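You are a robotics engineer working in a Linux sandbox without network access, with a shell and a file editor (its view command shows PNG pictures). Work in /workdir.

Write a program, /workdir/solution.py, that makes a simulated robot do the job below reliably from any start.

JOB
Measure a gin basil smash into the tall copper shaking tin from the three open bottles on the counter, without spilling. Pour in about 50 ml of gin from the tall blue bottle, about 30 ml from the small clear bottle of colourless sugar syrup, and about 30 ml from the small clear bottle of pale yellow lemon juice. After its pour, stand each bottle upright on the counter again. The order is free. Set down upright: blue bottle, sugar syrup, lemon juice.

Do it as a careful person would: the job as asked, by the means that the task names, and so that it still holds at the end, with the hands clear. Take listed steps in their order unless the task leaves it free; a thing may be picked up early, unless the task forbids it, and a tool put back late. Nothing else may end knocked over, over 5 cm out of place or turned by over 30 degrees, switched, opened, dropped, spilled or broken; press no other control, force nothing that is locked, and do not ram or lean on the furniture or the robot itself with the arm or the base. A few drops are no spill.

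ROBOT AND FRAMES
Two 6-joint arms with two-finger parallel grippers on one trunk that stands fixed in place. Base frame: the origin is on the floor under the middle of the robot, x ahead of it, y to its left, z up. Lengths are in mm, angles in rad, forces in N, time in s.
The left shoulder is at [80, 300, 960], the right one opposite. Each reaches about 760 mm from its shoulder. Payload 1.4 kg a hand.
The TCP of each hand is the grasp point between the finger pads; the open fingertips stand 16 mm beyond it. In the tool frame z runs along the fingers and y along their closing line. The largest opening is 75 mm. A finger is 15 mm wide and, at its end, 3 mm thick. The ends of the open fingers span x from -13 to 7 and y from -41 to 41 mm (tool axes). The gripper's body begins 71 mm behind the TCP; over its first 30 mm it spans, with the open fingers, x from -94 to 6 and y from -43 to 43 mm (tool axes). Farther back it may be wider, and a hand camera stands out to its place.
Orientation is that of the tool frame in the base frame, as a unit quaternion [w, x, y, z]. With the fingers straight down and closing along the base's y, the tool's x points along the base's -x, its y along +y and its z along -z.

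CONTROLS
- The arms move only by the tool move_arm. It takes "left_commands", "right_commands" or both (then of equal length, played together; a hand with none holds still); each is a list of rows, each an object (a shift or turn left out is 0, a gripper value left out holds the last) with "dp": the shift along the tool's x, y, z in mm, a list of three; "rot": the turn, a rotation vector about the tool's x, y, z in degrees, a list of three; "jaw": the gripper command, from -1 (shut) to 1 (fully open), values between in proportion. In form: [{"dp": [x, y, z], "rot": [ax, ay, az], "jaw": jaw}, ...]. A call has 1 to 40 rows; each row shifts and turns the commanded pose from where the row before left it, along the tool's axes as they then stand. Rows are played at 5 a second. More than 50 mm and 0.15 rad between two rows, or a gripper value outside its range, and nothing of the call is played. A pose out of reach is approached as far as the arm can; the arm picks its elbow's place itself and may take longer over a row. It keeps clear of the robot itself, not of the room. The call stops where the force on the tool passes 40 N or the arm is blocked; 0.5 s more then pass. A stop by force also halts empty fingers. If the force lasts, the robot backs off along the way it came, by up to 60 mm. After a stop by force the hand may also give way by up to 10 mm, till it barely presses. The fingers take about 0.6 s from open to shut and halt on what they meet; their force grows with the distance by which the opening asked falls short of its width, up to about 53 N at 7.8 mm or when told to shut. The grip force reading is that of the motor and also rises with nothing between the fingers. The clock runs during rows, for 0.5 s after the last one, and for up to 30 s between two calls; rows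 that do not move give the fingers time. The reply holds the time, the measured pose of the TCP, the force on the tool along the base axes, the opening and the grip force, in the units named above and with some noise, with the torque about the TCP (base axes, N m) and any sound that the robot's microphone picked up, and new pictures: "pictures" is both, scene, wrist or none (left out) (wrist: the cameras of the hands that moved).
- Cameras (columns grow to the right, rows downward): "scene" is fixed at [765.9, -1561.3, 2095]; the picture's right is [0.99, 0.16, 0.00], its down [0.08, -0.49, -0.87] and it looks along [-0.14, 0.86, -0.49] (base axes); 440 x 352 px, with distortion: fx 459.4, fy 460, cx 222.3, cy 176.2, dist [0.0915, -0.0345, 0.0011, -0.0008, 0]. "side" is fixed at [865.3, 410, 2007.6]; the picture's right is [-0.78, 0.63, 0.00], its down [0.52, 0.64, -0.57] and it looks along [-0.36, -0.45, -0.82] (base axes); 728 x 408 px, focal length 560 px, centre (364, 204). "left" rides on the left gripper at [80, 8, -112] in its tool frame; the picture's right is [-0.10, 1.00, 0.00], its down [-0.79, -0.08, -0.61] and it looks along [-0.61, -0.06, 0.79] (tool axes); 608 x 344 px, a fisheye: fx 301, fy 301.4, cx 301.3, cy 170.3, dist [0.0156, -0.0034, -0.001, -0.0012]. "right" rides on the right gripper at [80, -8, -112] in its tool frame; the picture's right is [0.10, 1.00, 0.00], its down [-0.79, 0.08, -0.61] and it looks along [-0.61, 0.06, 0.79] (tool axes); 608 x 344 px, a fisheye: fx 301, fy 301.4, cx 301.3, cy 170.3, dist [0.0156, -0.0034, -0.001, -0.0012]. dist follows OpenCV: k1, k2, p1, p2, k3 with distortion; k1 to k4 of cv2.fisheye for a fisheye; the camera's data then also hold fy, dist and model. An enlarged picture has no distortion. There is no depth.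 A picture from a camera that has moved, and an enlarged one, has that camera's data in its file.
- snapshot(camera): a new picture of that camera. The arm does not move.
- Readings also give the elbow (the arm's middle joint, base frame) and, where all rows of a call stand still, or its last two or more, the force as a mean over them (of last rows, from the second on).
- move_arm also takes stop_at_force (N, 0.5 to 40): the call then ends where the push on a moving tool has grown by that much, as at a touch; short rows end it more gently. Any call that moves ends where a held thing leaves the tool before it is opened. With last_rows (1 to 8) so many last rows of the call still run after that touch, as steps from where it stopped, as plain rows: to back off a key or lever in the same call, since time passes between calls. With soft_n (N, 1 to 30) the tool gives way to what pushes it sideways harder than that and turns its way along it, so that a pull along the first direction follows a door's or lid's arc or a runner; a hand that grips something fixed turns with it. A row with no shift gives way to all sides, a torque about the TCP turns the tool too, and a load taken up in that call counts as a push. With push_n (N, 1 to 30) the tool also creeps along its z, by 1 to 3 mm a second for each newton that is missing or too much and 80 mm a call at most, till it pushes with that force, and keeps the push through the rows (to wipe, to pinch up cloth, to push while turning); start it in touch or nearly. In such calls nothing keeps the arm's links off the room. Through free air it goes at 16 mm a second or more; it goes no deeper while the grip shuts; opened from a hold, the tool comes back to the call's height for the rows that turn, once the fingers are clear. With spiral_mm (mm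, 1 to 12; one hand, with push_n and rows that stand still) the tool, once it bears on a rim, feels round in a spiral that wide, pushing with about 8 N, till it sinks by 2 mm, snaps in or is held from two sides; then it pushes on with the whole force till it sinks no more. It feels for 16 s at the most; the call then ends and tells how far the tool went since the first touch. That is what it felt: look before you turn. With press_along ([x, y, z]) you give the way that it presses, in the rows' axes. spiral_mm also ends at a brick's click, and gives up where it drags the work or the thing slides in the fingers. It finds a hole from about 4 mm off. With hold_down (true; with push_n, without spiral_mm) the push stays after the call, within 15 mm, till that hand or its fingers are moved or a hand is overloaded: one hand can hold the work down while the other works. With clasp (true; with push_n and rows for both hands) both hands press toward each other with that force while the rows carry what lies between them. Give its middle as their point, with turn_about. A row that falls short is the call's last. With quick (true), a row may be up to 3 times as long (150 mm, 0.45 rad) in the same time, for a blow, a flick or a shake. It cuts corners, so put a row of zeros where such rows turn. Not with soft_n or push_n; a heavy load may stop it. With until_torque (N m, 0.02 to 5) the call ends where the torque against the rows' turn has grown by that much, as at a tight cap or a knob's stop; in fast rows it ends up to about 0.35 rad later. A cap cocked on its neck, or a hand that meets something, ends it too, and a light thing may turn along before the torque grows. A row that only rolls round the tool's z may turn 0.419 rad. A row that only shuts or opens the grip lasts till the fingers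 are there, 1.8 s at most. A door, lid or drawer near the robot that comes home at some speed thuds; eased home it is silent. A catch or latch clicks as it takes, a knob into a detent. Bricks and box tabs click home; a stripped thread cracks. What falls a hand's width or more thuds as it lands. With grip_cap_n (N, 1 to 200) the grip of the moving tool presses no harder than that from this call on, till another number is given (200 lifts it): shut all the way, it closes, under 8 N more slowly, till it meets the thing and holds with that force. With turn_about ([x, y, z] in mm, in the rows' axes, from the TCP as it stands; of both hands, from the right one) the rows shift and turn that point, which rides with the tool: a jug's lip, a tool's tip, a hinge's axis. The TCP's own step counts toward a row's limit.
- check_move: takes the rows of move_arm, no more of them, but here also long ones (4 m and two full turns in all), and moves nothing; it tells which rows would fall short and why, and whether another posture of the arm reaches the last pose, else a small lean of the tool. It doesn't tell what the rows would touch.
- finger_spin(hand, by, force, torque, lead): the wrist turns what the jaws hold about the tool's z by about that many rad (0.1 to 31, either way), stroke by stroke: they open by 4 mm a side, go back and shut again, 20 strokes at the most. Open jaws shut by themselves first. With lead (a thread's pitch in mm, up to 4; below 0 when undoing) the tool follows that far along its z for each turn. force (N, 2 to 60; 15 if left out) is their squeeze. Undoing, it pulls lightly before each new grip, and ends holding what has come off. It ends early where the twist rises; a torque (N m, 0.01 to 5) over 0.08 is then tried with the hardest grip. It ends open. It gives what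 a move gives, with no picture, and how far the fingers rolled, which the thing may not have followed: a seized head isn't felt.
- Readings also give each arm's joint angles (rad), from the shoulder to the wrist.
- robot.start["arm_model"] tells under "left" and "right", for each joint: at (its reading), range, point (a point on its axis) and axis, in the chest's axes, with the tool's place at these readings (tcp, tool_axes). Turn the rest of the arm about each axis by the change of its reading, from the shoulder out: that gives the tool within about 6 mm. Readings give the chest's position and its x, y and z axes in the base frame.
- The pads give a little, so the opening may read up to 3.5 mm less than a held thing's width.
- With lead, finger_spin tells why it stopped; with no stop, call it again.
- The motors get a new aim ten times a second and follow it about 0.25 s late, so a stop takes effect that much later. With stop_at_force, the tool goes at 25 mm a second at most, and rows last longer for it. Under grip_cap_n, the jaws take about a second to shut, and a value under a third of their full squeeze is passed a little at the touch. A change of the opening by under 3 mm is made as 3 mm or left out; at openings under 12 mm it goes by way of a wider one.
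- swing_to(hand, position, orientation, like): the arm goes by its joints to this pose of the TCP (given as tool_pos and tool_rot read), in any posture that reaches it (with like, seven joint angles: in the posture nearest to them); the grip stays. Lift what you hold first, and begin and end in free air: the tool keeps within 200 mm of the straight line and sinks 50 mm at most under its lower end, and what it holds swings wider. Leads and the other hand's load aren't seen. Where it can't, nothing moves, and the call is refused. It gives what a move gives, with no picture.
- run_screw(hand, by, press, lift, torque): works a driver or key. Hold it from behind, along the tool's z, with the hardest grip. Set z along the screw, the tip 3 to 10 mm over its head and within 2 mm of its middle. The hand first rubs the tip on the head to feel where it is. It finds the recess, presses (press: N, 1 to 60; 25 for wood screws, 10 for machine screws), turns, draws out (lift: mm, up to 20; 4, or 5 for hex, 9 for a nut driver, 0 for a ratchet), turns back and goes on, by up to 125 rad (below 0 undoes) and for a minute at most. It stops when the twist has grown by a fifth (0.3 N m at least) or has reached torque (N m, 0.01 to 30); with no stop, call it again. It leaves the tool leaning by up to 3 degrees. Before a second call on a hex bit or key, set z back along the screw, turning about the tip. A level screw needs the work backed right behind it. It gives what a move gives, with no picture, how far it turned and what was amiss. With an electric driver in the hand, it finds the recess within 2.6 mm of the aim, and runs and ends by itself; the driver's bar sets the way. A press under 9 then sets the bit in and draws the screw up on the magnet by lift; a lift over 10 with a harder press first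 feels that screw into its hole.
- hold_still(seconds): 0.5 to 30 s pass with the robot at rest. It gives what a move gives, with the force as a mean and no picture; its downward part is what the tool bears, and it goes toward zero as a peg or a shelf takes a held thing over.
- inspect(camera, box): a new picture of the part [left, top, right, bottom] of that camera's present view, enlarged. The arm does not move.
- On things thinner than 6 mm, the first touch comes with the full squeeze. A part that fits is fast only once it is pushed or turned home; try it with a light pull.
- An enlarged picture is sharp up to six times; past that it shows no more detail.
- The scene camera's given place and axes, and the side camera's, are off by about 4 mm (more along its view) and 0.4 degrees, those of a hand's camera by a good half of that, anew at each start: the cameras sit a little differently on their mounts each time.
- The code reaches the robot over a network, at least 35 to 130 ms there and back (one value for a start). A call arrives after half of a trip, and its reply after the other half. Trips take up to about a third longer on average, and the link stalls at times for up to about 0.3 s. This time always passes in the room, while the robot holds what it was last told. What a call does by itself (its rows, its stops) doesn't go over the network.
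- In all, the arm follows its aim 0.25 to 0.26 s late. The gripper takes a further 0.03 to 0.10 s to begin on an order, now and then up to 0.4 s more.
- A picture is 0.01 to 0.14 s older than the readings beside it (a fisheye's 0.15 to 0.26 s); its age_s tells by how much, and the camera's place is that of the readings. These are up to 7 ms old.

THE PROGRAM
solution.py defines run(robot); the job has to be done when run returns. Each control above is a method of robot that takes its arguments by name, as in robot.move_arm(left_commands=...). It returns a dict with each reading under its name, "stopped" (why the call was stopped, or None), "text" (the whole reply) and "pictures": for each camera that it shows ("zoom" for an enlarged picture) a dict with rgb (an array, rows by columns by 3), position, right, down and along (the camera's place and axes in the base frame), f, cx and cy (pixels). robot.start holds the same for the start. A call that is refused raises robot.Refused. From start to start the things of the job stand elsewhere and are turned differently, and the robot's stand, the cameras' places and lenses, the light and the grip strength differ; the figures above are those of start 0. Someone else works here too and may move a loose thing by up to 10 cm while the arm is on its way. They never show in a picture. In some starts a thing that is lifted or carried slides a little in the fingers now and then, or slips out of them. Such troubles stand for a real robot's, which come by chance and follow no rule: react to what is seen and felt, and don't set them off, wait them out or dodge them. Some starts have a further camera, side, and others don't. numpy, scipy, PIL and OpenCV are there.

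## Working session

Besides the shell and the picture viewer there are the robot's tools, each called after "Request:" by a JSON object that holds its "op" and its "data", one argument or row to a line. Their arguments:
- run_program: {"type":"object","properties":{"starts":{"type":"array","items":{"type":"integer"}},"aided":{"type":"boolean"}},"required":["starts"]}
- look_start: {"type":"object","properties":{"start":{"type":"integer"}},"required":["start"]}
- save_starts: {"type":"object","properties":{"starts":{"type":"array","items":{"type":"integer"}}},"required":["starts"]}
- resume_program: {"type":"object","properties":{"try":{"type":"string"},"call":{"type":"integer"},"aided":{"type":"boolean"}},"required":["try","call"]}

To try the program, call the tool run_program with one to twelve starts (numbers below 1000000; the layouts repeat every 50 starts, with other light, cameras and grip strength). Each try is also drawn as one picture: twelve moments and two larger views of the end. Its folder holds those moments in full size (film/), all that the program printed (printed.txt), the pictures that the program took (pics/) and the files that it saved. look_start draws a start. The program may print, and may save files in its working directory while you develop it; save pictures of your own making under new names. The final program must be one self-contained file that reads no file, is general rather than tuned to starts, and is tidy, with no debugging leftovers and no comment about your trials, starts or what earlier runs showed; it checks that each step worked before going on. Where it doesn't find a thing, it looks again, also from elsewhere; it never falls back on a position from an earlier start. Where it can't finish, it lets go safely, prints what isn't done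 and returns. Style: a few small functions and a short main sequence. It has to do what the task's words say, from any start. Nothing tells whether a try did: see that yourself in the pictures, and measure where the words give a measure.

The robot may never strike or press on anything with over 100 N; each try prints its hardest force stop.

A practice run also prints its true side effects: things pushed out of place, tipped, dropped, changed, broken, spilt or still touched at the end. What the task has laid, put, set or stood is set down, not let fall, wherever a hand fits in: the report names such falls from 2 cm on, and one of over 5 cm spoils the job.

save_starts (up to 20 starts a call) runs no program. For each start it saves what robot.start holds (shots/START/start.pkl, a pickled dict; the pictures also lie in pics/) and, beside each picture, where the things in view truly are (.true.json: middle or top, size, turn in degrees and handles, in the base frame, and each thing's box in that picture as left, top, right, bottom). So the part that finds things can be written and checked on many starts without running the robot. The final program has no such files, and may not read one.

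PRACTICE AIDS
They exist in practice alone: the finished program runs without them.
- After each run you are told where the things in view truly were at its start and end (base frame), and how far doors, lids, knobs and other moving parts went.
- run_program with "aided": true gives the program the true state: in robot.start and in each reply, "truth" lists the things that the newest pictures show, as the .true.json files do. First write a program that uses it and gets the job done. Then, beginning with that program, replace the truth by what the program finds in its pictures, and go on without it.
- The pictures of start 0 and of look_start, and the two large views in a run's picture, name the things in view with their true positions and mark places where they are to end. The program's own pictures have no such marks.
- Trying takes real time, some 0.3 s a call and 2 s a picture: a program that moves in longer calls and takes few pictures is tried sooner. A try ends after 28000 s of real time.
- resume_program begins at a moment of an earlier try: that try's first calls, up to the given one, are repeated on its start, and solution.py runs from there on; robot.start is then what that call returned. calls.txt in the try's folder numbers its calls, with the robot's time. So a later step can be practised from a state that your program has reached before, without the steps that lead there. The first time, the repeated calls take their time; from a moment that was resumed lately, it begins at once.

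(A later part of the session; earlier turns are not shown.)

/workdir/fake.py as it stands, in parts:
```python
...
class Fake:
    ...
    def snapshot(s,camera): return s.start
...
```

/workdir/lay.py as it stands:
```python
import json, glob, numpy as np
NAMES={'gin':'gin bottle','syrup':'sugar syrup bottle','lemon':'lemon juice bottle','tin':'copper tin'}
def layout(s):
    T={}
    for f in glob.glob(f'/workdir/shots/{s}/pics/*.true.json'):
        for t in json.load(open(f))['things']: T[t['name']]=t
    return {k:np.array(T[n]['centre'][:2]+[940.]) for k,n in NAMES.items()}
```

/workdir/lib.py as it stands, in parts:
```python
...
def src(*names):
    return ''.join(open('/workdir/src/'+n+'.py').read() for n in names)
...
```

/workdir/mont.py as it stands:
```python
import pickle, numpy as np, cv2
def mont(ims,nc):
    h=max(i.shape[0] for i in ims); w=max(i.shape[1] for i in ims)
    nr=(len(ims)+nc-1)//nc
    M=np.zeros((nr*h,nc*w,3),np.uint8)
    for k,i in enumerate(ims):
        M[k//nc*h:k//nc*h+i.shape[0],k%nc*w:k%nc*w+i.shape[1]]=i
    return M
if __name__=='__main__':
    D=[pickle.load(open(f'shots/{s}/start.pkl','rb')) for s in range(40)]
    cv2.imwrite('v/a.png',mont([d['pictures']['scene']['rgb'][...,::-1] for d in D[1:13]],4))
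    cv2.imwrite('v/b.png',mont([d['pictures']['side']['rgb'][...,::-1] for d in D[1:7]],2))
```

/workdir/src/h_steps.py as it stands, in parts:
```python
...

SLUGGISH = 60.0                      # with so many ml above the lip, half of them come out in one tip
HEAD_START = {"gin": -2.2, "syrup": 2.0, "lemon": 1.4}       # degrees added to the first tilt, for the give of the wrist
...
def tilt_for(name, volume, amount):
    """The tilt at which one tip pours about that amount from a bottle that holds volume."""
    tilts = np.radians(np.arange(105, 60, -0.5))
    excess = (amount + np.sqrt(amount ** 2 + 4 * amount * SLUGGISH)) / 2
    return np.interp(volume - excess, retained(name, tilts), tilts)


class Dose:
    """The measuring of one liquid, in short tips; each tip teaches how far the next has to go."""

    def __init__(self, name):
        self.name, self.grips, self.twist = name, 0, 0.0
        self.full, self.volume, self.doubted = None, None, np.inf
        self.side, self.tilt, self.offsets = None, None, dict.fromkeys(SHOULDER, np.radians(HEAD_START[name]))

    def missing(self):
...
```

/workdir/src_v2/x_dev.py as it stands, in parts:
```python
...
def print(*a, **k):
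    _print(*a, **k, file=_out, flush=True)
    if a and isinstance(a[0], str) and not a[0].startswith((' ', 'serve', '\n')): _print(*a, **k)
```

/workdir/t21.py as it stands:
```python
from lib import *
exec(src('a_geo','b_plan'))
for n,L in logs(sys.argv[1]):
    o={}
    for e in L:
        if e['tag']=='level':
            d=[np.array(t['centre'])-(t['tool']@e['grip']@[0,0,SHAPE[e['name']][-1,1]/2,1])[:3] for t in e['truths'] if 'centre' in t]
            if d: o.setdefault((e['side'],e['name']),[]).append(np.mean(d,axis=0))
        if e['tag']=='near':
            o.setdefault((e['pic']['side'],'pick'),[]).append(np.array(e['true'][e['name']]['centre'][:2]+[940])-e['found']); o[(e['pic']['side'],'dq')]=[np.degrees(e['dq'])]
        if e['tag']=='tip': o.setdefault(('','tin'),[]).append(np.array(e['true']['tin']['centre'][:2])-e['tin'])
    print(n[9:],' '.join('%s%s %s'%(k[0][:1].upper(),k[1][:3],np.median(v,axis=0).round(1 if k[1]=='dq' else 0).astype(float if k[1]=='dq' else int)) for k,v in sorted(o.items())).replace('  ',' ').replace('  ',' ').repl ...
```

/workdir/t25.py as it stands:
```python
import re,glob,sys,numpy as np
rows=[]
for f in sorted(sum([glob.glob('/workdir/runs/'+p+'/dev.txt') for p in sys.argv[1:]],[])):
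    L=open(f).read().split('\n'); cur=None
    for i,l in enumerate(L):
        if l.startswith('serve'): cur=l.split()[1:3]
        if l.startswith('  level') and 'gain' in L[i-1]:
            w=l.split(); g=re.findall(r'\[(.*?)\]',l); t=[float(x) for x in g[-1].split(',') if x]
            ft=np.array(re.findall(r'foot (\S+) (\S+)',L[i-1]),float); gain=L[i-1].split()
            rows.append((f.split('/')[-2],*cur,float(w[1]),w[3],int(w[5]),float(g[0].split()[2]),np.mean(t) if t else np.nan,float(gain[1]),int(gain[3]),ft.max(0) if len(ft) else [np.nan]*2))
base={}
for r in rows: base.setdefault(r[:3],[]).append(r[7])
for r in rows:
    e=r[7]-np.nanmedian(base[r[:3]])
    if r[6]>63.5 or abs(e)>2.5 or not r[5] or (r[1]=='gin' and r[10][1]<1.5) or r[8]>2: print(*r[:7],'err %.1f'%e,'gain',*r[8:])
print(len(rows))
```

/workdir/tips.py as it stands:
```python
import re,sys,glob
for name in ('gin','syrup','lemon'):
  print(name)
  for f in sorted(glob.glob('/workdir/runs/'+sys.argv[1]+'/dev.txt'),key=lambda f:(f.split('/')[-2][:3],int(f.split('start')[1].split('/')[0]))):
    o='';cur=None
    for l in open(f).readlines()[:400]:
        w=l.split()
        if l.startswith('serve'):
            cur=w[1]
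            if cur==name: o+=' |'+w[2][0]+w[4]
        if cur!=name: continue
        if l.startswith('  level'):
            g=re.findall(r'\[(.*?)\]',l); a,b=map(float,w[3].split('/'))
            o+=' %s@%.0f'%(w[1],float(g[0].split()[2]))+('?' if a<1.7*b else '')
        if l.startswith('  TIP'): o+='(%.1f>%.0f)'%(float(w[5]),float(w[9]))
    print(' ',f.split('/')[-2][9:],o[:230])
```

```bash
cd /workdir; python3 t21.py '045*'; python3 tips.py '045*'; python3 t25.py '045*'; grep -h "lifted.*False\|down " runs/045*/dev.txt; grep "note\|DOUBT\|LONG" runs/045*/dev.txt | cut -c1-150
```

```text
24 tin [-5 6] Ldq [0.1 1.4 -1.3 1.8 -0.2 2.9] Lgin [0 -1 -4] Llem [0 -3 -1] Lpic [1 1 0] Rdq [-0.7 5.4 -1.6 5.8 -1.8 -0.6] Rpic [18 -7 0] Rsyr [7 1 -9]
26 tin [-5 -2] Ldq [0.1 -0.4 0.3 -1.2 -0.8 -0. ] Lgin [-6 -8 0] Llem [-2 -7 2] Lpic [-5 -7 0] Rdq [-0.7 0.7 -1. 1.2 -1.8 -1.8] Rpic [-3 0 0] Rsyr [-4 0 -3]
27 tin [0 -4] Ldq [1.3 1.1 -0.5 1.8 0.9 0.1] Lgin [-6 -1 -6] Llem [-4 -5 -2] Lpic [-2 -3 0] Rdq [0.1 -1.2 1. -1.5 -1.6 -2.1] Rpic [-4 -1 0] Rsyr [-4 -1 -1]
28 tin [-4 1] Ldq [-0.7 1.7 -1.4 1.6 -1.5 2.9] Llem [-2 -3 -3] Lpic [1 0 0] Rdq [-0.8 -1.2 0.8 -1.1 -1.4 -0.9] Rgin [-14 11 -4] Rpic [-7 4 0] Rsyr [-5 5 -1]
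29 tin [0 -4] Ldq [1.4 -1.9 1.2 -2.9 2.5 -1.1] Lgin [-15 -11 -3] Llem [-8 -7 1] Lpic [-11 -8 0] Rdq [0.5 -0.9 0.5 -1.7 -0.6 -5.1] Rpic [-7 -4 0] Rsyr [-6 -2 -2]
30 tin [1 -2] Rdq [1. 0.1 -0.7 -0.7 0.9 -1.1] Rgin [-4 2 -5] Rlem [-9 -3 -1] Rpic [-7 -3 0] Rsyr [-7 -2 -2]
31 tin [-5 4] Ldq [0.4 2.2 -2.3 2.7 0.9 3. ] Llem [-6 -1 -6] Lpic [-4 1 0] Rdq [-0.3 -0.3 -0.4 -1.6 -0.9 -4.2] Rgin [-12 8 -6] Rpic [-10 0 0] Rsyr [-11 5 -3]
32 tin [-1 2] Ldq [0.6 0.4 -0.9 0.6 1.5 2.3] Lgin [-4 -4 -3] Llem [-3 -3 -1] Lpic [-3 0 0] Rdq [-0.3 -3.3 3. -4.9 -0.7 -0.4] Rpic [-6 0 0] Rsyr [-7 6 0]
33 tin [0 2] Ldq [1.1 2.5 -2.2 3.7 1.9 -2.1] Lpic [0 6 0] Rdq [-0.1 1.1 -0.6 1.7 0.8 1.4] Rgin [-2 -3 -5] Rlem [-1 -2 -3] Rpic [-1 -1 0] Rsyr [0 1 -2]
34 tin [1 -8] Ldq [1.5 1.9 -1.4 2.2 2.1 2.5] Lgin [-5 0 -3] Lpic [-1 1 0] Rdq [-1. 0.5 -0.9 0.6 -3.4 3.4] Rlem [-8 0 -3] Rpic [-5 -2 0] Rsyr [-5 -3 -2]
35 tin [0 -5] Ldq [0.2 0.3 -0.3 0.5 -0.5 0.5] Llem [-1 -7 -1] Lpic [4 -3 0] Rdq [0.4 -0.5 -0. -1.3 0.1 -0.1] Rgin [-8 -1 1] Rpic [-8 -1 0] Rsyr [-7 2 -1]
36 tin [-1 -1] Ldq [-0.1 0.1 0. -0.3 -0.1 4.5] Lgin [-3 -4 -6] Llem [-7 2 -2] Lpic [-6 3 0] Rdq [-0.8 0.4 -0.7 0.8 -0.5 4.9] Rpic [1 -1 0] Rsyr [-3 -1 -1]
gin
  24  |l57 84.6@59 78.8@59(-0.6>16) 74.0@59(-0.6>13) 68.8@59(-0.8>14) 66.4@59(-1.4>7)
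  26  |l57 72.0@54 72.6@55(-0.5>-2) 71.6@55(0.6>3) 66.8@54(1.4>13) 61.8@55(1.5>14) 57.2@54(1.4>13) 54.8@55(0.9>7)
  27  |l57 72.4@57 73.0@57(-0.5>-2) 71.2@58(0.6>5) 64.8@57(1.2>18) 58.8@57(1.1>17) 57.0@57(0.6>5) 55.0@57(0.5>6)
  28  |r57 90.0@54 90.2@54(-0.6>-1) 87.6@54(0.4>7) 82.6@54(0.9>14) 79.0@54(0.9>10) 76.2@54(0.8>8) 73.4@54(0.8>8) 71.4@54(0.4>6)
  29  |l57 97.4@52 97.4@52(-0.6>0) 91.8@52(0.4>16) 85.2@52(0.4>18) 80.8@53(-0.1>12) 80.6@52(-0.6>1) 77.8@52(-0.4>8)
  30  |r57 87.4@56 83.6@55(-0.6>10) 78.2@56(-0.3>15) 74.8@56(-0.5>9) 70.4@56(-0.6>12)
  31  |r57 88.0@54 88.2@54(-0.6>-1) 88.6@54(0.4>-1) 85.4@54(1.5>9) 82.0@54(1.9>9) 77.2@54(2.1>13) 73.6@54(1.9>10) 70.6@54(1.7>8)
  32  |l57 76.0@57 70.6@57(-0.6>15) 67.0@57(-0.5>10) 65.0@57(-0.5>6) 62.4@57(-0.3>7) 61.6@57(-0.3>2) 56.8@57(-0.1>13)
  33  |r57 88.4@59 89.0@60(-0.6>-2) 87.6@59(0.5>4) 82.6@59(1.2>14) 78.4@59(1.2>12) 73.8@59(1.2>13) 71.8@59(0.8>6) 70.8@59(0.6>3)
  34  |l57 83.2@58 79.2@58(-0.6>11) 75.6@58(-0.3>10) 71.4@58(-0.2>12) 68.0@58(-0.4>9) 66.6@58(-0.6>4) 65.6@58(-0.7>3)
  35  |r57 77.8@54 77.4@54(-0.6>1) 75.8@54(0.4>4) 72.0@54(1.0>10) 67.2@54(1.2>13) 64.0@61(1.1>9) 61.4@67(0.9>7) |r57 60.2@56
  36  |l57 79.6@54 80.2@58? 78.6@58(-0.6>3) 82.2@77 |l57 80.8@55 |l57 80.2@56(0.2>-4) 81.4@57(1.3>-3) 78.8@64(2.4>7) 73.2@64(3.0>16) 66.8@67(3.0>18) |l57 65.4@54 57.0@56 |l57 56.4@54(2.4>25)
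syrup
  24  |r56 49.6@54 40.0@55(5.0>21) 37.4@55(3.0>6) |r56 37.4@58(2.4>0) |r56 35.4@60(2.9>4)
  26  |r56 51.4@57 44.0@57(5.0>16) 41.8@57(3.9>5) 39.2@57? 38.6@57(3.9>7)
  27  |r56 55.8@55 48.6@55(4.9>16) 45.0@54(4.0>8) 43.0@55(3.3>4)
  28  |r56 60.8@56 52.2@56(4.8>19) 49.6@56(3.3>6) 48.0@56(3.0>4)
  29  |r56 59.8@54 52.8@54(4.8>15) 49.6@54(4.0>7) 47.4@54(3.6>5) 46.8@53(3.1>1)
  30  |r56 105.8@54? 106.0@54? |r56 63.8@53 55.4@53(4.8>18) 52.0@53(3.4>8) 50.8@54(2.7>3)
  31  |r56 105.0@52? 105.4@52? |r56 56.8@56 54.0@55(4.9>6) 49.0@56(5.4>11) 46.6@56(4.9>5) 43.6@56(4.7>7)
  32  |r56 56.0@52 46.4@52(4.9>21) 45.2@52(3.0>3) 43.8@52(3.1>3) 42.0@52(2.9>4)
  33  |r56 58.4@55 51.2@55(4.9>16) 47.6@56(3.9>8) 46.4@56(3.3>3) 44.6@55(3.3>4)
  34  |r56 59.8@56 53.8@56(4.8>13) 50.0@56(4.3>8) 48.2@56(3.8>4) 46.8@56(3.6>3)
  35  |r56 62.2@56 53.8@56(4.8>18) 51.2@56(3.4>6) 49.4@56(3.1>4)
  36  |r56 54.0@57 47.2@57(4.9>15) 45.2@60? 45.2@68(4.1>4) |r56 45.4@57 41.8@57(4.3>8) 40.8@63(3.4>2)
lemon
  24  |l56 92.8@59? 92.8@59? |l56 47.8@58 41.4@58(4.4>14) 37.8@58(3.7>8) 36.0@57(3.2>4) 34.8@58(3.0>3)
  26  |l56 58.4@55 52.2@55(4.2>14) 47.6@55(3.6>10) 46.4@55(2.7>3) 45.2@55(2.7>3)
  27  |l56 52.2@58 44.6@58(4.3>17) 41.6@58(3.2>7) 40.2@58(2.8>3) 39.0@58(2.7>3)
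  28  |l56 51.6@60? 97.2@60? |l56 49.6@56? 49.4@56? |l56 49.8@59 44.8@59(4.3>11) 40.2@59(4.2>10) 37.6@59(3.5>6) 36.6@59(2.9>2)
  29  |l56 54.0@55 47.4@55(4.3>15) 42.2@54(3.5>12) 41.8@54(2.2>1) 40.6@54(2.5>3)
  30  |r56 77.6@54? 78.0@55? |r56 51.0@56 44.2@56(4.3>15) 40.8@56(3.5>8) 39.6@56(3.1>3) 37.8@56(3.1>4)
  31  |l56 52.0@58 44.0@58(4.3>18) 41.6@58(3.0>5) 39.8@58(2.8>4) 38.6@58(2.5>3)
  32  |l56 56.6@56? 56.4@56? |l56 55.8@56 49.4@56(4.2>14) 46.4@57(3.6>7) 44.0@56(3.4>5) 42.6@56(2.9>3)
  33  |l56 |r56 63.0@55 53.2@55(4.2>22) 52.0@55(2.2>3) 49.8@56(2.3>5)
  34  |r56 57.2@53 49.2@53(4.2>18) 46.6@53(3.0>6) 44.6@53(2.7>4) 43.0@53(2.2>4)
  35  |l56 57.0@56? 94.8@56? |l56 54.4@56? 94.8@56? |l56 54.6@57 47.6@58(4.3>15) 44.2@58(3.4>8) 41.4@57(2.9>6)
  36  |l56 50.4@54 42.4@54? 42.6@54? |l56 41.8@57(4.3>19) 42.0@58(2.8>-0) 38.6@64(3.9>8) 37.4@64(3.1>3)
045_start24 syrup right 37.4 3.56/1.71 1 58.2 err -4.6 gain 0.0 0 [0.  9.4]
045_start24 syrup right 35.4 5.03/1.52 1 59.6 err -6.7 gain 0.0 0 [-0.   8.8]
045_start27 gin left 72.4 3.17/0.71 1 56.8 err 0.8 gain 2.4 38 [0.39 2.1 ]
045_start29 gin left 97.4 1.85/0.80 1 52.4 err 0.3 gain 2.7 48 [0.4 1.2]
045_start29 gin left 97.4 2.03/0.78 1 52.3 err -0.1 gain 3.4 46 [0.39 1.  ]
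045_start29 gin left 91.8 2.55/0.75 1 52.3 err 0.0 gain 2.8 44 [0.4 1.1]
045_start29 gin left 85.2 2.13/0.77 1 52.4 err 0.3 gain 0.0 0 [0.42 1.  ]
045_start29 gin left 80.8 2.66/0.84 1 52.7 err -0.3 gain 0.0 26 [0.41 1.  ]
045_start29 gin left 80.6 2.47/0.89 1 52.3 err 0.0 gain 0.0 0 [0.43 1.1 ]
045_start29 gin left 77.8 2.99/0.83 1 52.4 err -0.3 gain 0.0 0 [0.39 1.2 ]
045_start35 gin right 61.4 6.96/0.89 1 67.1 err 0.0 gain 0.0 0 [0.28 3.1 ]
045_start36 gin left 78.6 2.62/0.94 1 58.5 err 3.4 gain 0.4 6 [0.32 2.7 ]
045_start36 gin left 82.2 4.43/0.77 0 76.8 err 0.5 gain 4.5 18 [0.16 0.4 ]
045_start36 gin left 78.8 3.09/0.74 1 64.3 err -0.0 gain 0.0 0 [0.44 4.3 ]
045_start36 gin left 73.2 2.91/0.67 1 64.5 err 0.0 gain 0.0 0 [0.4 5.1]
045_start36 gin left 66.8 3.80/0.68 1 67.4 err -0.4 gain 0.0 0 [0.5 4.3]
045_start36 syrup right 45.2 4.19/4.04 1 60.0 err 3.8 gain 4.3 4 [0.06 9.7 ]
045_start36 syrup right 45.2 6.39/1.25 1 67.5 err 0.3 gain 0.0 0 [0.06 8.7 ]
045_start36 lemon left 38.6 3.26/0.98 1 64.0 err -1.2 gain 0.0 0 [0.02 6.2 ]
045_start36 lemon left 37.4 4.56/0.93 1 63.7 err -0.7 gain 0.0 0 [0.02 5.1 ]
226
runs/045_start24/dev.txt:   note 267.7 stopped in row 27 (right hand): the force on the tool passed its limit at 40 N (the readings are from after the
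runs/045_start24/dev.txt:   note 269.5 stopped (right hand): the force on the tool passed its limit at 40 N (the readings are from after the stop); th
runs/045_start24/dev.txt:   note 566.6 stopped in row 9 (right hand): the arm was blocked; the commanded pose is now the measured one
runs/045_start24/dev.txt:   note 585.5 stopped in row 27 (right hand): the force on the tool passed its limit at 40 N (the readings are from after the
runs/045_start24/dev.txt:   note 587.4 stopped (right hand): the force on the tool passed its limit at 40 N (the readings are from after the stop); th
runs/045_start36/dev.txt:  DOUBT gin 193.4274889735906 199.52405739396167
runs/045_start36/dev.txt:  DOUBT gin 156.84807845136433 133.57027175540213
```

```bash
cd /workdir; awk '$2>255 && $2<285' runs/045_start24/calls.txt; grep -v "^   sight\|^   tin\|aligned\|find\|gain" runs/045_start24/dev.txt | cut -c1-200 | sed -n 18,45p; cat t20.py
```

```text
125 256.2 s hold_still
126 256.3 s inspect
127 260.2 s inspect
128 261.8 s swing_to
129 267.7 s move_arm
130 268.4 s swing_to
131 269.5 s swing_to
132 270.2 s swing_to
133 278.8 s move_arm
134 280.3 s move_arm
135 281.9 s move_arm
136 283.3 s move_arm
137 284.3 s hold_still
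138 284.4 s inspect
  look gin left [-1.2  0.9] err [-2.2 -3.1] [ 0.1  1.4 -1.1  1.6  0.   3.1]
serve syrup right 19 56 t 26.0 yaw 0.33
  look syrup right [-17.   10.6] err [-15.2   4.4] [-0.2  5.3 -3.4  6.8 -0.6  0.3]
  look syrup right [-0.9  3. ] err [-16.1   7.4] [-0.4  5.6 -2.9  6.3 -0.9  0. ]
  gap 53.7
  lifted syrup True [ 1.9  0.8 54.9] 53.7 [ 0.6 -0.4 -7.8] [985.0, 1184.0]
  lip [  4.6 -15.3 257. ] 90.0 tin err [ 5.7 -7.1]
  level 49.6 score 5.98/1.09 seen 1 [ 2.2  0.6 54.5] [ 0.  -0.5 -0. ] [10.8, 8.1]
  level 40.0 score 5.56/1.15 seen 1 [ 2.1  0.9 54.9] [ 0.  -0.8 -0. ] [10.1, 8.8]
  TIP syrup vol 90.0 over 4.99 offset 2.00 got 21.2
  level 37.4 score 5.43/1.29 seen 1 [ 2.   1.  54.7] [ 0.  -1.1 -0. ] [10.8, 8.3]
  TIP syrup vol 68.8 over 2.98 offset 1.36 got 5.7
   note 267.7 stopped in row 27 (right hand): the force on the tool passed its limit at 40 N (the readings are from after the stop); the commanded pose is now the measured one
   note 269.5 stopped (right hand): the force on the tool passed its limit at 40 N (the readings are from after the stop); the commanded pose is now the measured one
Trouble: stopped (right hand): the force on the tool passed its limit at 40 N (the readings are from after the stop); the commanded pose is now the measured one
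 cpu 67.97494197
 put syrup [0. 0.] yaw 0.37
  look syrup right [9.3 0.1] err [-3.8 11.5] [-0.4  5.3 -2.5  6.1 -1.   0.1]
  errors {'gin': array([ 1.3, -2. ]), 'syrup': array([0.8, 0.9]), 'lemon': array([ 0.8, -0.5]), 'tin': array([ 2.9, -2.3])} [ 0.3  1.5 -1.2  1.7 -0.1  3.1 -0.4  5.6 -2.9  6.6 -1.1 -0.2]
serve lemon left 19 56 t 300.6 yaw -0.15
  look lemon left [-1.9  0.4] err [-1.1 -0.1] [ 0.2  1.5 -1.2  1.7 -0.1  3. ]
  look lemon left [-0.8  0.8] err [-1.9  0.7] [ 0.2  1.5 -1.2  1.7 -0.1  3. ]
  gap 54.2
  lifted lemon True [ 3.6  1.8 59.1] 54.2 [ 0.3  0.3 -9.6] [986.0, 1185.0]
  lip [  4.6  15.3 257. ] -90.0 tin err [ 2.8 -2.3]
  level 92.8 score 0.96/0.83 seen 1 [ 4.   1.8 59.1] [0.2 0.4 0. ] [2.5, 0.8]
  level 92.8 score 0.91/0.86 seen 1 [ 4.1  1.7 59. ] [0.3 1.  0. ] [2.5, 0.2]
 put lemon [0. 0.] yaw -0.67
from lib import *
exec(src('a_geo','b_plan'))
from lay import *
for n,L in logs(sys.argv[1]):
    lv=None; seen=set()
    for e in L:
        if e['tag']=='level': lv=e
        if e['tag']=='tip' and e['name'] not in seen:
            seen.add(e['name'])
            name,side,grip,way,tilt=e['name'],e['side'],lv['grip'],e['way'],e['tilt']
            tin=np.r_[e['tin'],940]
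            lip,yaw,toward=way
            out=bearing(tilted(name,GRIPS[name][0],*way,np.radians(84))[:3,3]-SHOULDER[side]); rise=lip[2]-1115
            ready=standing(SHOULDER[side]+420*heading(out)+(110+rise)*UP,out+.35*np.sign(yaw-out),GRIPS[name][0])
            arc = tilted(name, grip, *way, tilt - 0.35 * np.array([1, 0.75, 0.54, 0.36, 0.22, 0.11, 0.04, 0, 0, 0, 0, 0, 0, 0.15, 0.45, 0.8]))
            below = pose(-30 * UP) @ ready
            P=np.concatenate([between(ready, arc[0], 11), arc[1:], between(arc[-1], below, 12), between(below, ready, 2)])
            q=joints_for(side,P)
            balls=balls_round(name,grip)
            X=carry(P,balls[:,:3])-tin
            d=np.hypot(np.maximum(np.hypot(X[...,0],X[...,1])-43.2,0),np.maximum(X[...,2]-175,0))-balls[:,3]
            k,b=np.unravel_index(d.argmin(),d.shape)
            print(n[4:],name,side,'tin',tin[:2].round(),'rise',rise,'tilt %.0f'%np.degrees(tilt),'min %.0f row %d ball %d'%(d.min(),k,b),'q range',np.degrees(q.min(0)).round(),np.degrees(q.max(0)).round(),'dq',np.degrees(np.abs(np.diff(q,axis=0)).max(0)).round(),'stride %.2f'%strides(P).max())
            if len(sys.argv)>2 and name==sys.argv[2]: print(np.c_[np.degrees(q),d.min(1),d.argmin(1)])
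```

```bash
cd /workdir; python3 t20.py 045_start24 syrup | head -50; cat > solution.py <<'EOF'
def run(robot):
    print(robot.start["text"][400:])
    for c in ("scene","side","right"):
        try: robot.snapshot(camera=c)
        except Exception as e: print(e)
    r = robot.hold_still(seconds=1)
    print(r["text"][400:])
EOF
```

```text
start24 gin left tin [677.  -2.] rise 45.0 tilt 87 min 15 row 10 ball 23 q range [-35.  -7.  75. -16. 116. -84.] [-25.  37.  98.  32. 155.  12.] dq [ 2.  4.  5.  7.  4. 11.] stride 0.82
start24 syrup right tin [678.  -3.] rise 82.0 tilt 92 min 20 row 10 ball 11 q range [  4.  -5.  30.   4.  64. -93.] [ 23.  55.  87.  41. 119. -12.] dq [ 3. 10. 12.  4.  7.  8.] stride 0.82
[[  7.    1.4  74.5  39.3  70.4 -16.1 205.4  18. ]
 [ 10.    5.   72.3  37.4  77.  -20.3 187.9  18. ]
 [ 12.6   8.7  70.1  35.1  83.1 -24.6 171.7  18. ]
 [ 14.9  12.7  67.7  32.6  89.  -29.2 155.8   1. ]
 [ 16.8  17.   65.1  29.8  94.5 -34.  137.2   1. ]
 [ 18.4  21.6  62.2  26.8  99.5 -39.1 120.7   1. ]
 [ 19.8  26.5  58.7  23.5 104.2 -44.5 106.9   1. ]
 [ 20.9  32.   54.6  20.2 108.5 -50.3  92.2   5. ]
 [ 21.7  38.1  49.2  16.9 112.3 -56.5  70.4  11. ]
 [ 22.3  45.2  41.9  14.1 115.6 -63.1  43.5  11. ]
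 [ 22.7  54.8  29.6  13.5 118.3 -70.1  19.7  11. ]
 [ 22.6  54.6  30.   11.1 118.8 -75.7  23.3  11. ]
 [ 22.5  54.4  30.2   9.1 119.1 -80.5  26.5  11. ]
 [ 22.5  54.4  30.3   7.5 119.3 -84.6  29.5  11. ]
 [ 22.5  54.3  30.4   6.2 119.3 -87.8  31.9  11. ]
 [ 22.5  54.3  30.3   5.2 119.3 -90.3  33.8  11. ]
 [ 22.5  54.4  30.3   4.6 119.3 -91.9  35.1  11. ]
 [ 22.5  54.4  30.3   4.2 119.3 -92.8  35.8  11. ]
 [ 22.5  54.4  30.3   4.2 119.3 -92.8  35.8  11. ]
 [ 22.5  54.4  30.3   4.2 119.3 -92.8  35.8  11. ]
 [ 22.5  54.4  30.3   4.2 119.3 -92.8  35.8  11. ]
 [ 22.5  54.4  30.3   4.2 119.3 -92.8  35.8  11. ]
 [ 22.5  54.4  30.3   4.2 119.3 -92.8  35.8  11. ]
 [ 22.5  54.3  30.3   5.6 119.3 -89.4  33.1  11. ]
 [ 22.5  54.4  30.3   8.3 119.2 -82.5  28.   11. ]
 [ 22.6  54.6  29.9  11.6 118.7 -74.6  22.5  11. ]
 [ 22.4  45.5  42.3  11.8 116.4 -67.7  41.5  11. ]
 [ 21.9  38.6  50.   14.  113.7 -61.1  63.7  11. ]
 [ 21.3  32.7  55.8  16.7 110.4 -54.9  87.6  11. ]
 [ 20.4  27.4  60.6  19.4 106.6 -49.  101.8  20. ]
 [ 19.3  22.6  64.7  22.1 102.5 -43.5 114.    1. ]
 [ 17.9  18.   68.3  24.6  97.9 -38.3 126.5   1. ]
 [ 16.2  13.7  71.7  26.8  93.  -33.4 141.2   1. ]
 [ 14.3   9.6  74.9  28.7  87.7 -28.8 157.5   1. ]
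 [ 12.1   5.7  78.   30.3  82.1 -24.4 172.6  18. ]
 [  9.6   2.   81.   31.7  76.2 -20.2 187.   18. ]
 [  6.8  -1.5  84.   32.8  70.1 -16.1 202.4  18. ]
 [  3.8  -4.9  87.1  33.7  63.6 -12.1 218.9  18. ]
 [  3.8  -3.5  82.1  37.3  63.6 -12.1 221.1  18. ]
 [  3.8  -1.9  76.7  41.   63.6 -12.1 224.1  18. ]]
start24 lemon left tin [675.   2.] rise 82.0 tilt 93 min 22 row 10 ball 10 q range [-23.  -5.  33.   3.  62.  12.] [ -4.  53.  87.  41. 116.  93.] dq [ 3.  9. 11.  4.  6.  8.] stride 0.82
```

Request:
{"op": "resume_program", "data": {
  "try": "045_start24",
  "call": 129,
  "aided": true
}}

```text
start 24: the program ran to its end; ended at 269 s after 4 calls; force stops 1, the hardest at 40 N; side effects: syrup tipped; syrup is still touched; picture: runs/046_start24/film.png
truly, at the start (base frame, mm): gin bottle middle [483.0, 122.0, 1080.0], turned 143.0 degrees; copper tin middle [672.0, 4.0, 1028.0], turned 89.0 degrees; sugar syrup bottle middle [513.0, -137.0, 1038.0], turned 41.0 degrees; lemon juice bottle middle [553.0, 225.0, 1038.0], turned -116.0 degrees; spring strainer middle [500.0, -802.0, 950.0], turned -90.0 degrees; double rocks glass middle [700.0, -360.0, 1014.0], turned -90.0 degrees
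truly, at the end (base frame, mm): gin bottle middle [451.0, -8.0, 1080.0], turned 127.0 degrees; copper tin middle [672.0, 4.0, 1028.0], turned 89.0 degrees; sugar syrup bottle middle [724.0, -118.0, 1114.0], turned 24.0 degrees; lemon juice bottle middle [553.0, 225.0, 1038.0], turned -116.0 degrees; sugar syrup bottle cap middle [780.0, -120.0, 958.0], turned -90.0 degrees; gin bottle cap middle [840.0, -50.0, 958.0], turned -90.0 degrees; double rocks glass middle [700.0, -360.0, 1014.0], turned -90.0 degrees; basil sprig middle [929.0, -198.0, 961.0], turned -129.0 degrees; basil dish middle [935.0, -175.0, 959.0], turned -90.0 degrees; basil sprig middle [936.0, -178.0, 950.0], turned -70.0 degrees; basil sprig middle [946.0, -150.0, 963.0], turned 48.0 degrees; mixing glass middle [840.0, 75.0, 1014.0], turned -90.0 degrees; shaker tin middle [725.0, -525.0, 1050.0], turned -90.0 degrees; small shaker tin middle [725.0, -525.0, 1183.0], turned -90.0 degrees; cutting board middle [921.0, -466.0, 960.0], turned -88.0 degrees; bar spoon middle [1040.0, 20.0, 944.0], turned -2.0 degrees
_contact_force: [3.5, 1.2, -2.9]
right_moment: [0.11, -0.06, 0.06]
right_finger_gap: 53.6
right_grasp_force: 49.8
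right_joint angles: [0.401, 0.883, 0.0, 0.597, 0.086, 2.091, -1.353]
right_elbow: [265.9, -213.0, 1128.1]
right joints allow a turn about the tool's z of: [3.316, -0.524]
chest position: [0.2, -0.1, 960.0]
chest axes: [[1.0, 0.0, -0.0001], [0.0, 1.0, 0.0], [0.0001, 0.0, 1.0]]
stops so far: 1, the hardest at 40 N
stopped in row 27 (right hand): the force on the tool passed its limit at 40 N (the readings are from after the stop); the commanded pose is now the measured one
.498, -0.432, 0.586, -0.471]
right_contact_force: [0.5, 0.4, -7.5]
right_mean force: [0.22, -0.34, -8.04]
right_moment: [-0.02, 0.11, 0.06]
right_finger_gap: 53.6
right_grasp_force: 49.9
right_joint angles: [0.401, 0.911, 0.0, 0.611, 0.119, 2.091, -1.358]
right_elbow: [269.9, -211.1, 1122.0]
chest position: [0.2, -0.1, 960.0]
chest axes: [[1.0, 0.0, -0.0001], [0.0, 1.0, 0.0], [0.0001, 0.0, 1.0]]
stops so far: 1, the hardest at 40 N
```

View /workdir/runs/046_start24/film.png

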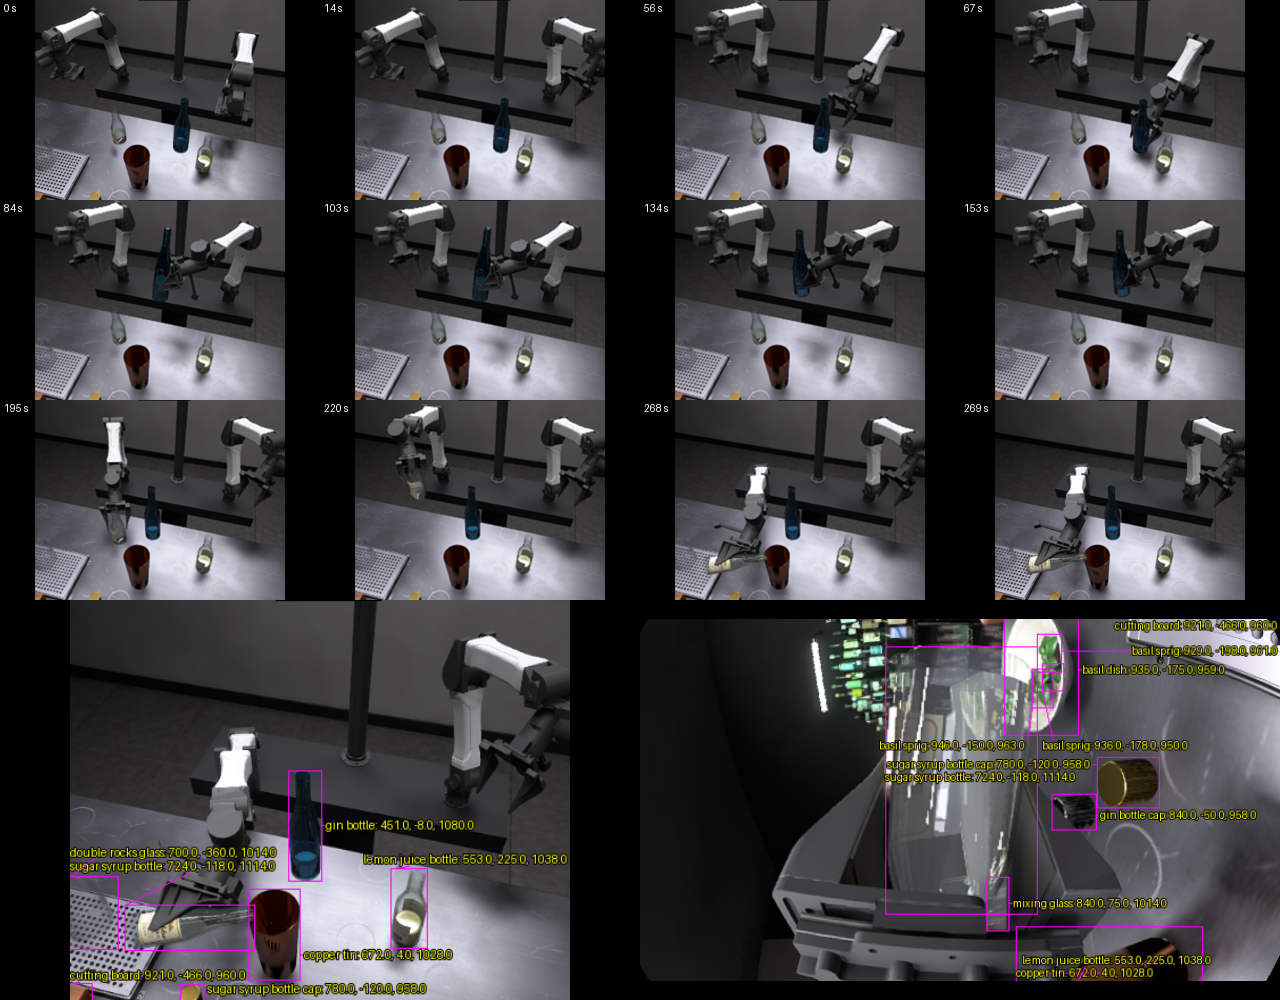

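```bash
cd /workdir; head -20 runs/046_start24/printed.txt; ls runs/046_start24/pics
```

```text
_contact_force: [3.5, 1.2, -2.9]
right_moment: [0.11, -0.06, 0.06]
right_finger_gap: 53.6
right_grasp_force: 49.8
right_joint angles: [0.401, 0.883, 0.0, 0.597, 0.086, 2.091, -1.353]
right_elbow: [265.9, -213.0, 1128.1]
right joints allow a turn about the tool's z of: [3.316, -0.524]
chest position: [0.2, -0.1, 960.0]
chest axes: [[1.0, 0.0, -0.0001], [0.0, 1.0, 0.0], [0.0001, 0.0, 1.0]]
stops so far: 1, the hardest at 40 N
stopped in row 27 (right hand): the force on the tool passed its limit at 40 N (the readings are from after the stop); the commanded pose is now the measured one
.498, -0.432, 0.586, -0.471]
right_contact_force: [0.5, 0.4, -7.5]
right_mean force: [0.22, -0.34, -8.04]
right_moment: [-0.02, 0.11, 0.06]
right_finger_gap: 53.6
right_grasp_force: 49.9
right_joint angles: [0.401, 0.911, 0.0, 0.611, 0.119, 2.091, -1.358]
right_elbow: [269.9, -211.1, 1122.0]
chest position: [0.2, -0.1, 960.0]
156_scene.json
156_scene.png
157_side.json
157_side.png
158_right.json
158_right.png
```

```bash
cd /workdir; cat > t29.py <<'EOF'
from lib import *
import re
exec(src('a_geo','b_plan'))
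h=src('h_steps'); exec(h[h.index('SLUGGISH ='):h.index('class Dose')])
for f in sorted(sum([glob.glob('/workdir/runs/'+p+'/dev.txt') for p in sys.argv[1:]],[])):
    D={}; lv=[]; grip=0
    for l in open(f):
        w=l.split()
        if l.startswith('serve'): cur=(w[1],w[2]); grip+=1
        if l.startswith('  level'):
            g=re.findall(r'\[(.*?)\]',l); lv.append((float(g[0].split()[2]),[float(x) for x in g[1].split()]))
        if l.startswith('   tin'): at=(cur,grip,lv[-1],len(lv))
        if l.startswith('  TIP'):
            v,o,g=float(w[3]),float(w[5]),float(w[9])
            D.setdefault(at[0],[]).append((at[1],at[2][0],lv[at[3]][0],at[2][1],g,o+np.degrees(tilt_for(w[1],v,0)-tilt_for(w[1],v,max(g,.3)))))
    for k,v in D.items():
        if np.ptp([x[1] for x in v]+[x[2] for x in v])>4 or len({x[0] for x in v})>1:
            print(f.split('/')[-2],*k,' '.join('g%d@%.0f-%.0f r%.1f %s%.1f |'%(x[0],x[1],x[2],x[3][0],'>' if x[4]<2.5 else '',x[5]) for x in v))
EOF
python3 t29.py '040*' '043*' '045*'
```

```text
040_start10 gin left g1@54-59 r-0.3 >0.1 |
040_start10 lemon left g5@55-55 r0.2 1.7 | g5@55-60 r0.2 2.6 | g5@60-60 r0.2 2.5 | g5@60-66 r0.3 2.5 |
040_start13 gin right g1@53-54 r1.0 >0.1 | g1@54-55 r1.0 >1.6 | g1@55-54 r0.9 2.2 | g1@54-56 r0.7 2.2 | g1@56-63 r0.6 1.7 |
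040_start17 lemon left g3@50-48 r0.2 1.7 | g3@48-53 r0.2 2.1 | g3@53-53 r0.2 1.9 |
040_start18 gin right g1@54-54 r0.6 -1.0 | g1@54-54 r0.7 -0.3 | g1@54-55 r0.6 -0.3 | g1@55-63 r0.5 >0.4 | g1@63-62 r0.4 0.4 | g1@62-68 r0.4 0.3 |
040_start18 syrup right g2@54-54 r-0.4 2.1 | g2@54-62 r-0.4 2.7 | g2@62-62 r-0.5 2.9 | g2@62-62 r-0.5 3.0 |
040_start19 lemon left g4@56-61 r0.1 1.0 | g4@61-67 r0.2 1.4 | g5@62-63 r0.2 1.6 | g5@63-63 r0.2 >1.8 |
040_start19 syrup left g7@55-54 r0.1 1.3 | g7@54-55 r0.1 1.4 | g7@55-62 r0.1 1.3 |
040_start20 syrup right g2@56-56 r-0.5 2.9 | g2@56-56 r-0.5 3.8 | g2@56-56 r-0.5 3.4 | g2@56-63 r-0.5 >3.7 |
040_start23 gin right g1@58-58 r0.4 >0.1 | g1@58-61 r0.4 1.1 | g1@61-61 r0.3 1.6 | g1@61-63 r0.3 1.6 | g1@63-64 r0.2 1.7 | g1@64-71 r0.1 >2.0 |
043_start21 gin left g1@54-54 r-0.3 -0.9 | g1@54-55 r-0.3 -0.8 | g1@55-55 r-0.3 -0.6 | g1@55-59 r-0.3 -0.5 | g1@59-59 r-0.2 -0.7 |
043_start21 syrup left g3@62-70 r0.3 3.6 | g4@63-63 r0.2 3.3 | g4@63-63 r0.3 3.2 |
043_start23 gin right g1@63-69 r-0.3 -1.3 | g5@62-62 r-0.1 >0.2 | g5@62-62 r-0.2 1.0 | g5@62-68 r-0.2 1.0 |
043_start23 syrup right g7@58-58 r-0.1 2.2 | g7@58-63 r-0.1 2.3 | g7@63-67 r-0.1 2.2 |
045_start24 syrup right g2@54-55 r0.0 1.4 | g2@55-55 r0.0 1.3 | g5@58-60 r-0.3 1.4 |
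045_start35 gin right g1@54-54 r0.2 >-0.8 | g1@54-54 r0.2 -0.2 | g1@54-54 r0.2 0.1 | g1@54-54 r0.2 0.1 | g1@54-61 r0.1 0.2 | g1@61-67 r0.1 0.2 |
045_start36 gin left g1@54-58 r-0.5 -1.0 | g1@58-77 r-0.5 >0.1 | g3@56-57 r-0.7 >1.2 | g3@57-64 r-0.6 1.7 | g3@64-64 r-0.6 1.8 | g3@64-67 r-0.5 1.7 | g4@54-56 r-0.9 0.7 |
045_start36 syrup right g7@57-57 r0.2 2.1 | g7@57-60 r0.2 2.7 | g7@57-60 r0.2 1.0 | g9@57-57 r0.1 2.3 | g9@57-63 r0.1 >2.4 |
045_start36 lemon left g8@57-58 r-0.1 >2.5 | g8@58-64 r-0.1 1.9 | g8@64-64 r-0.2 2.0 |
```

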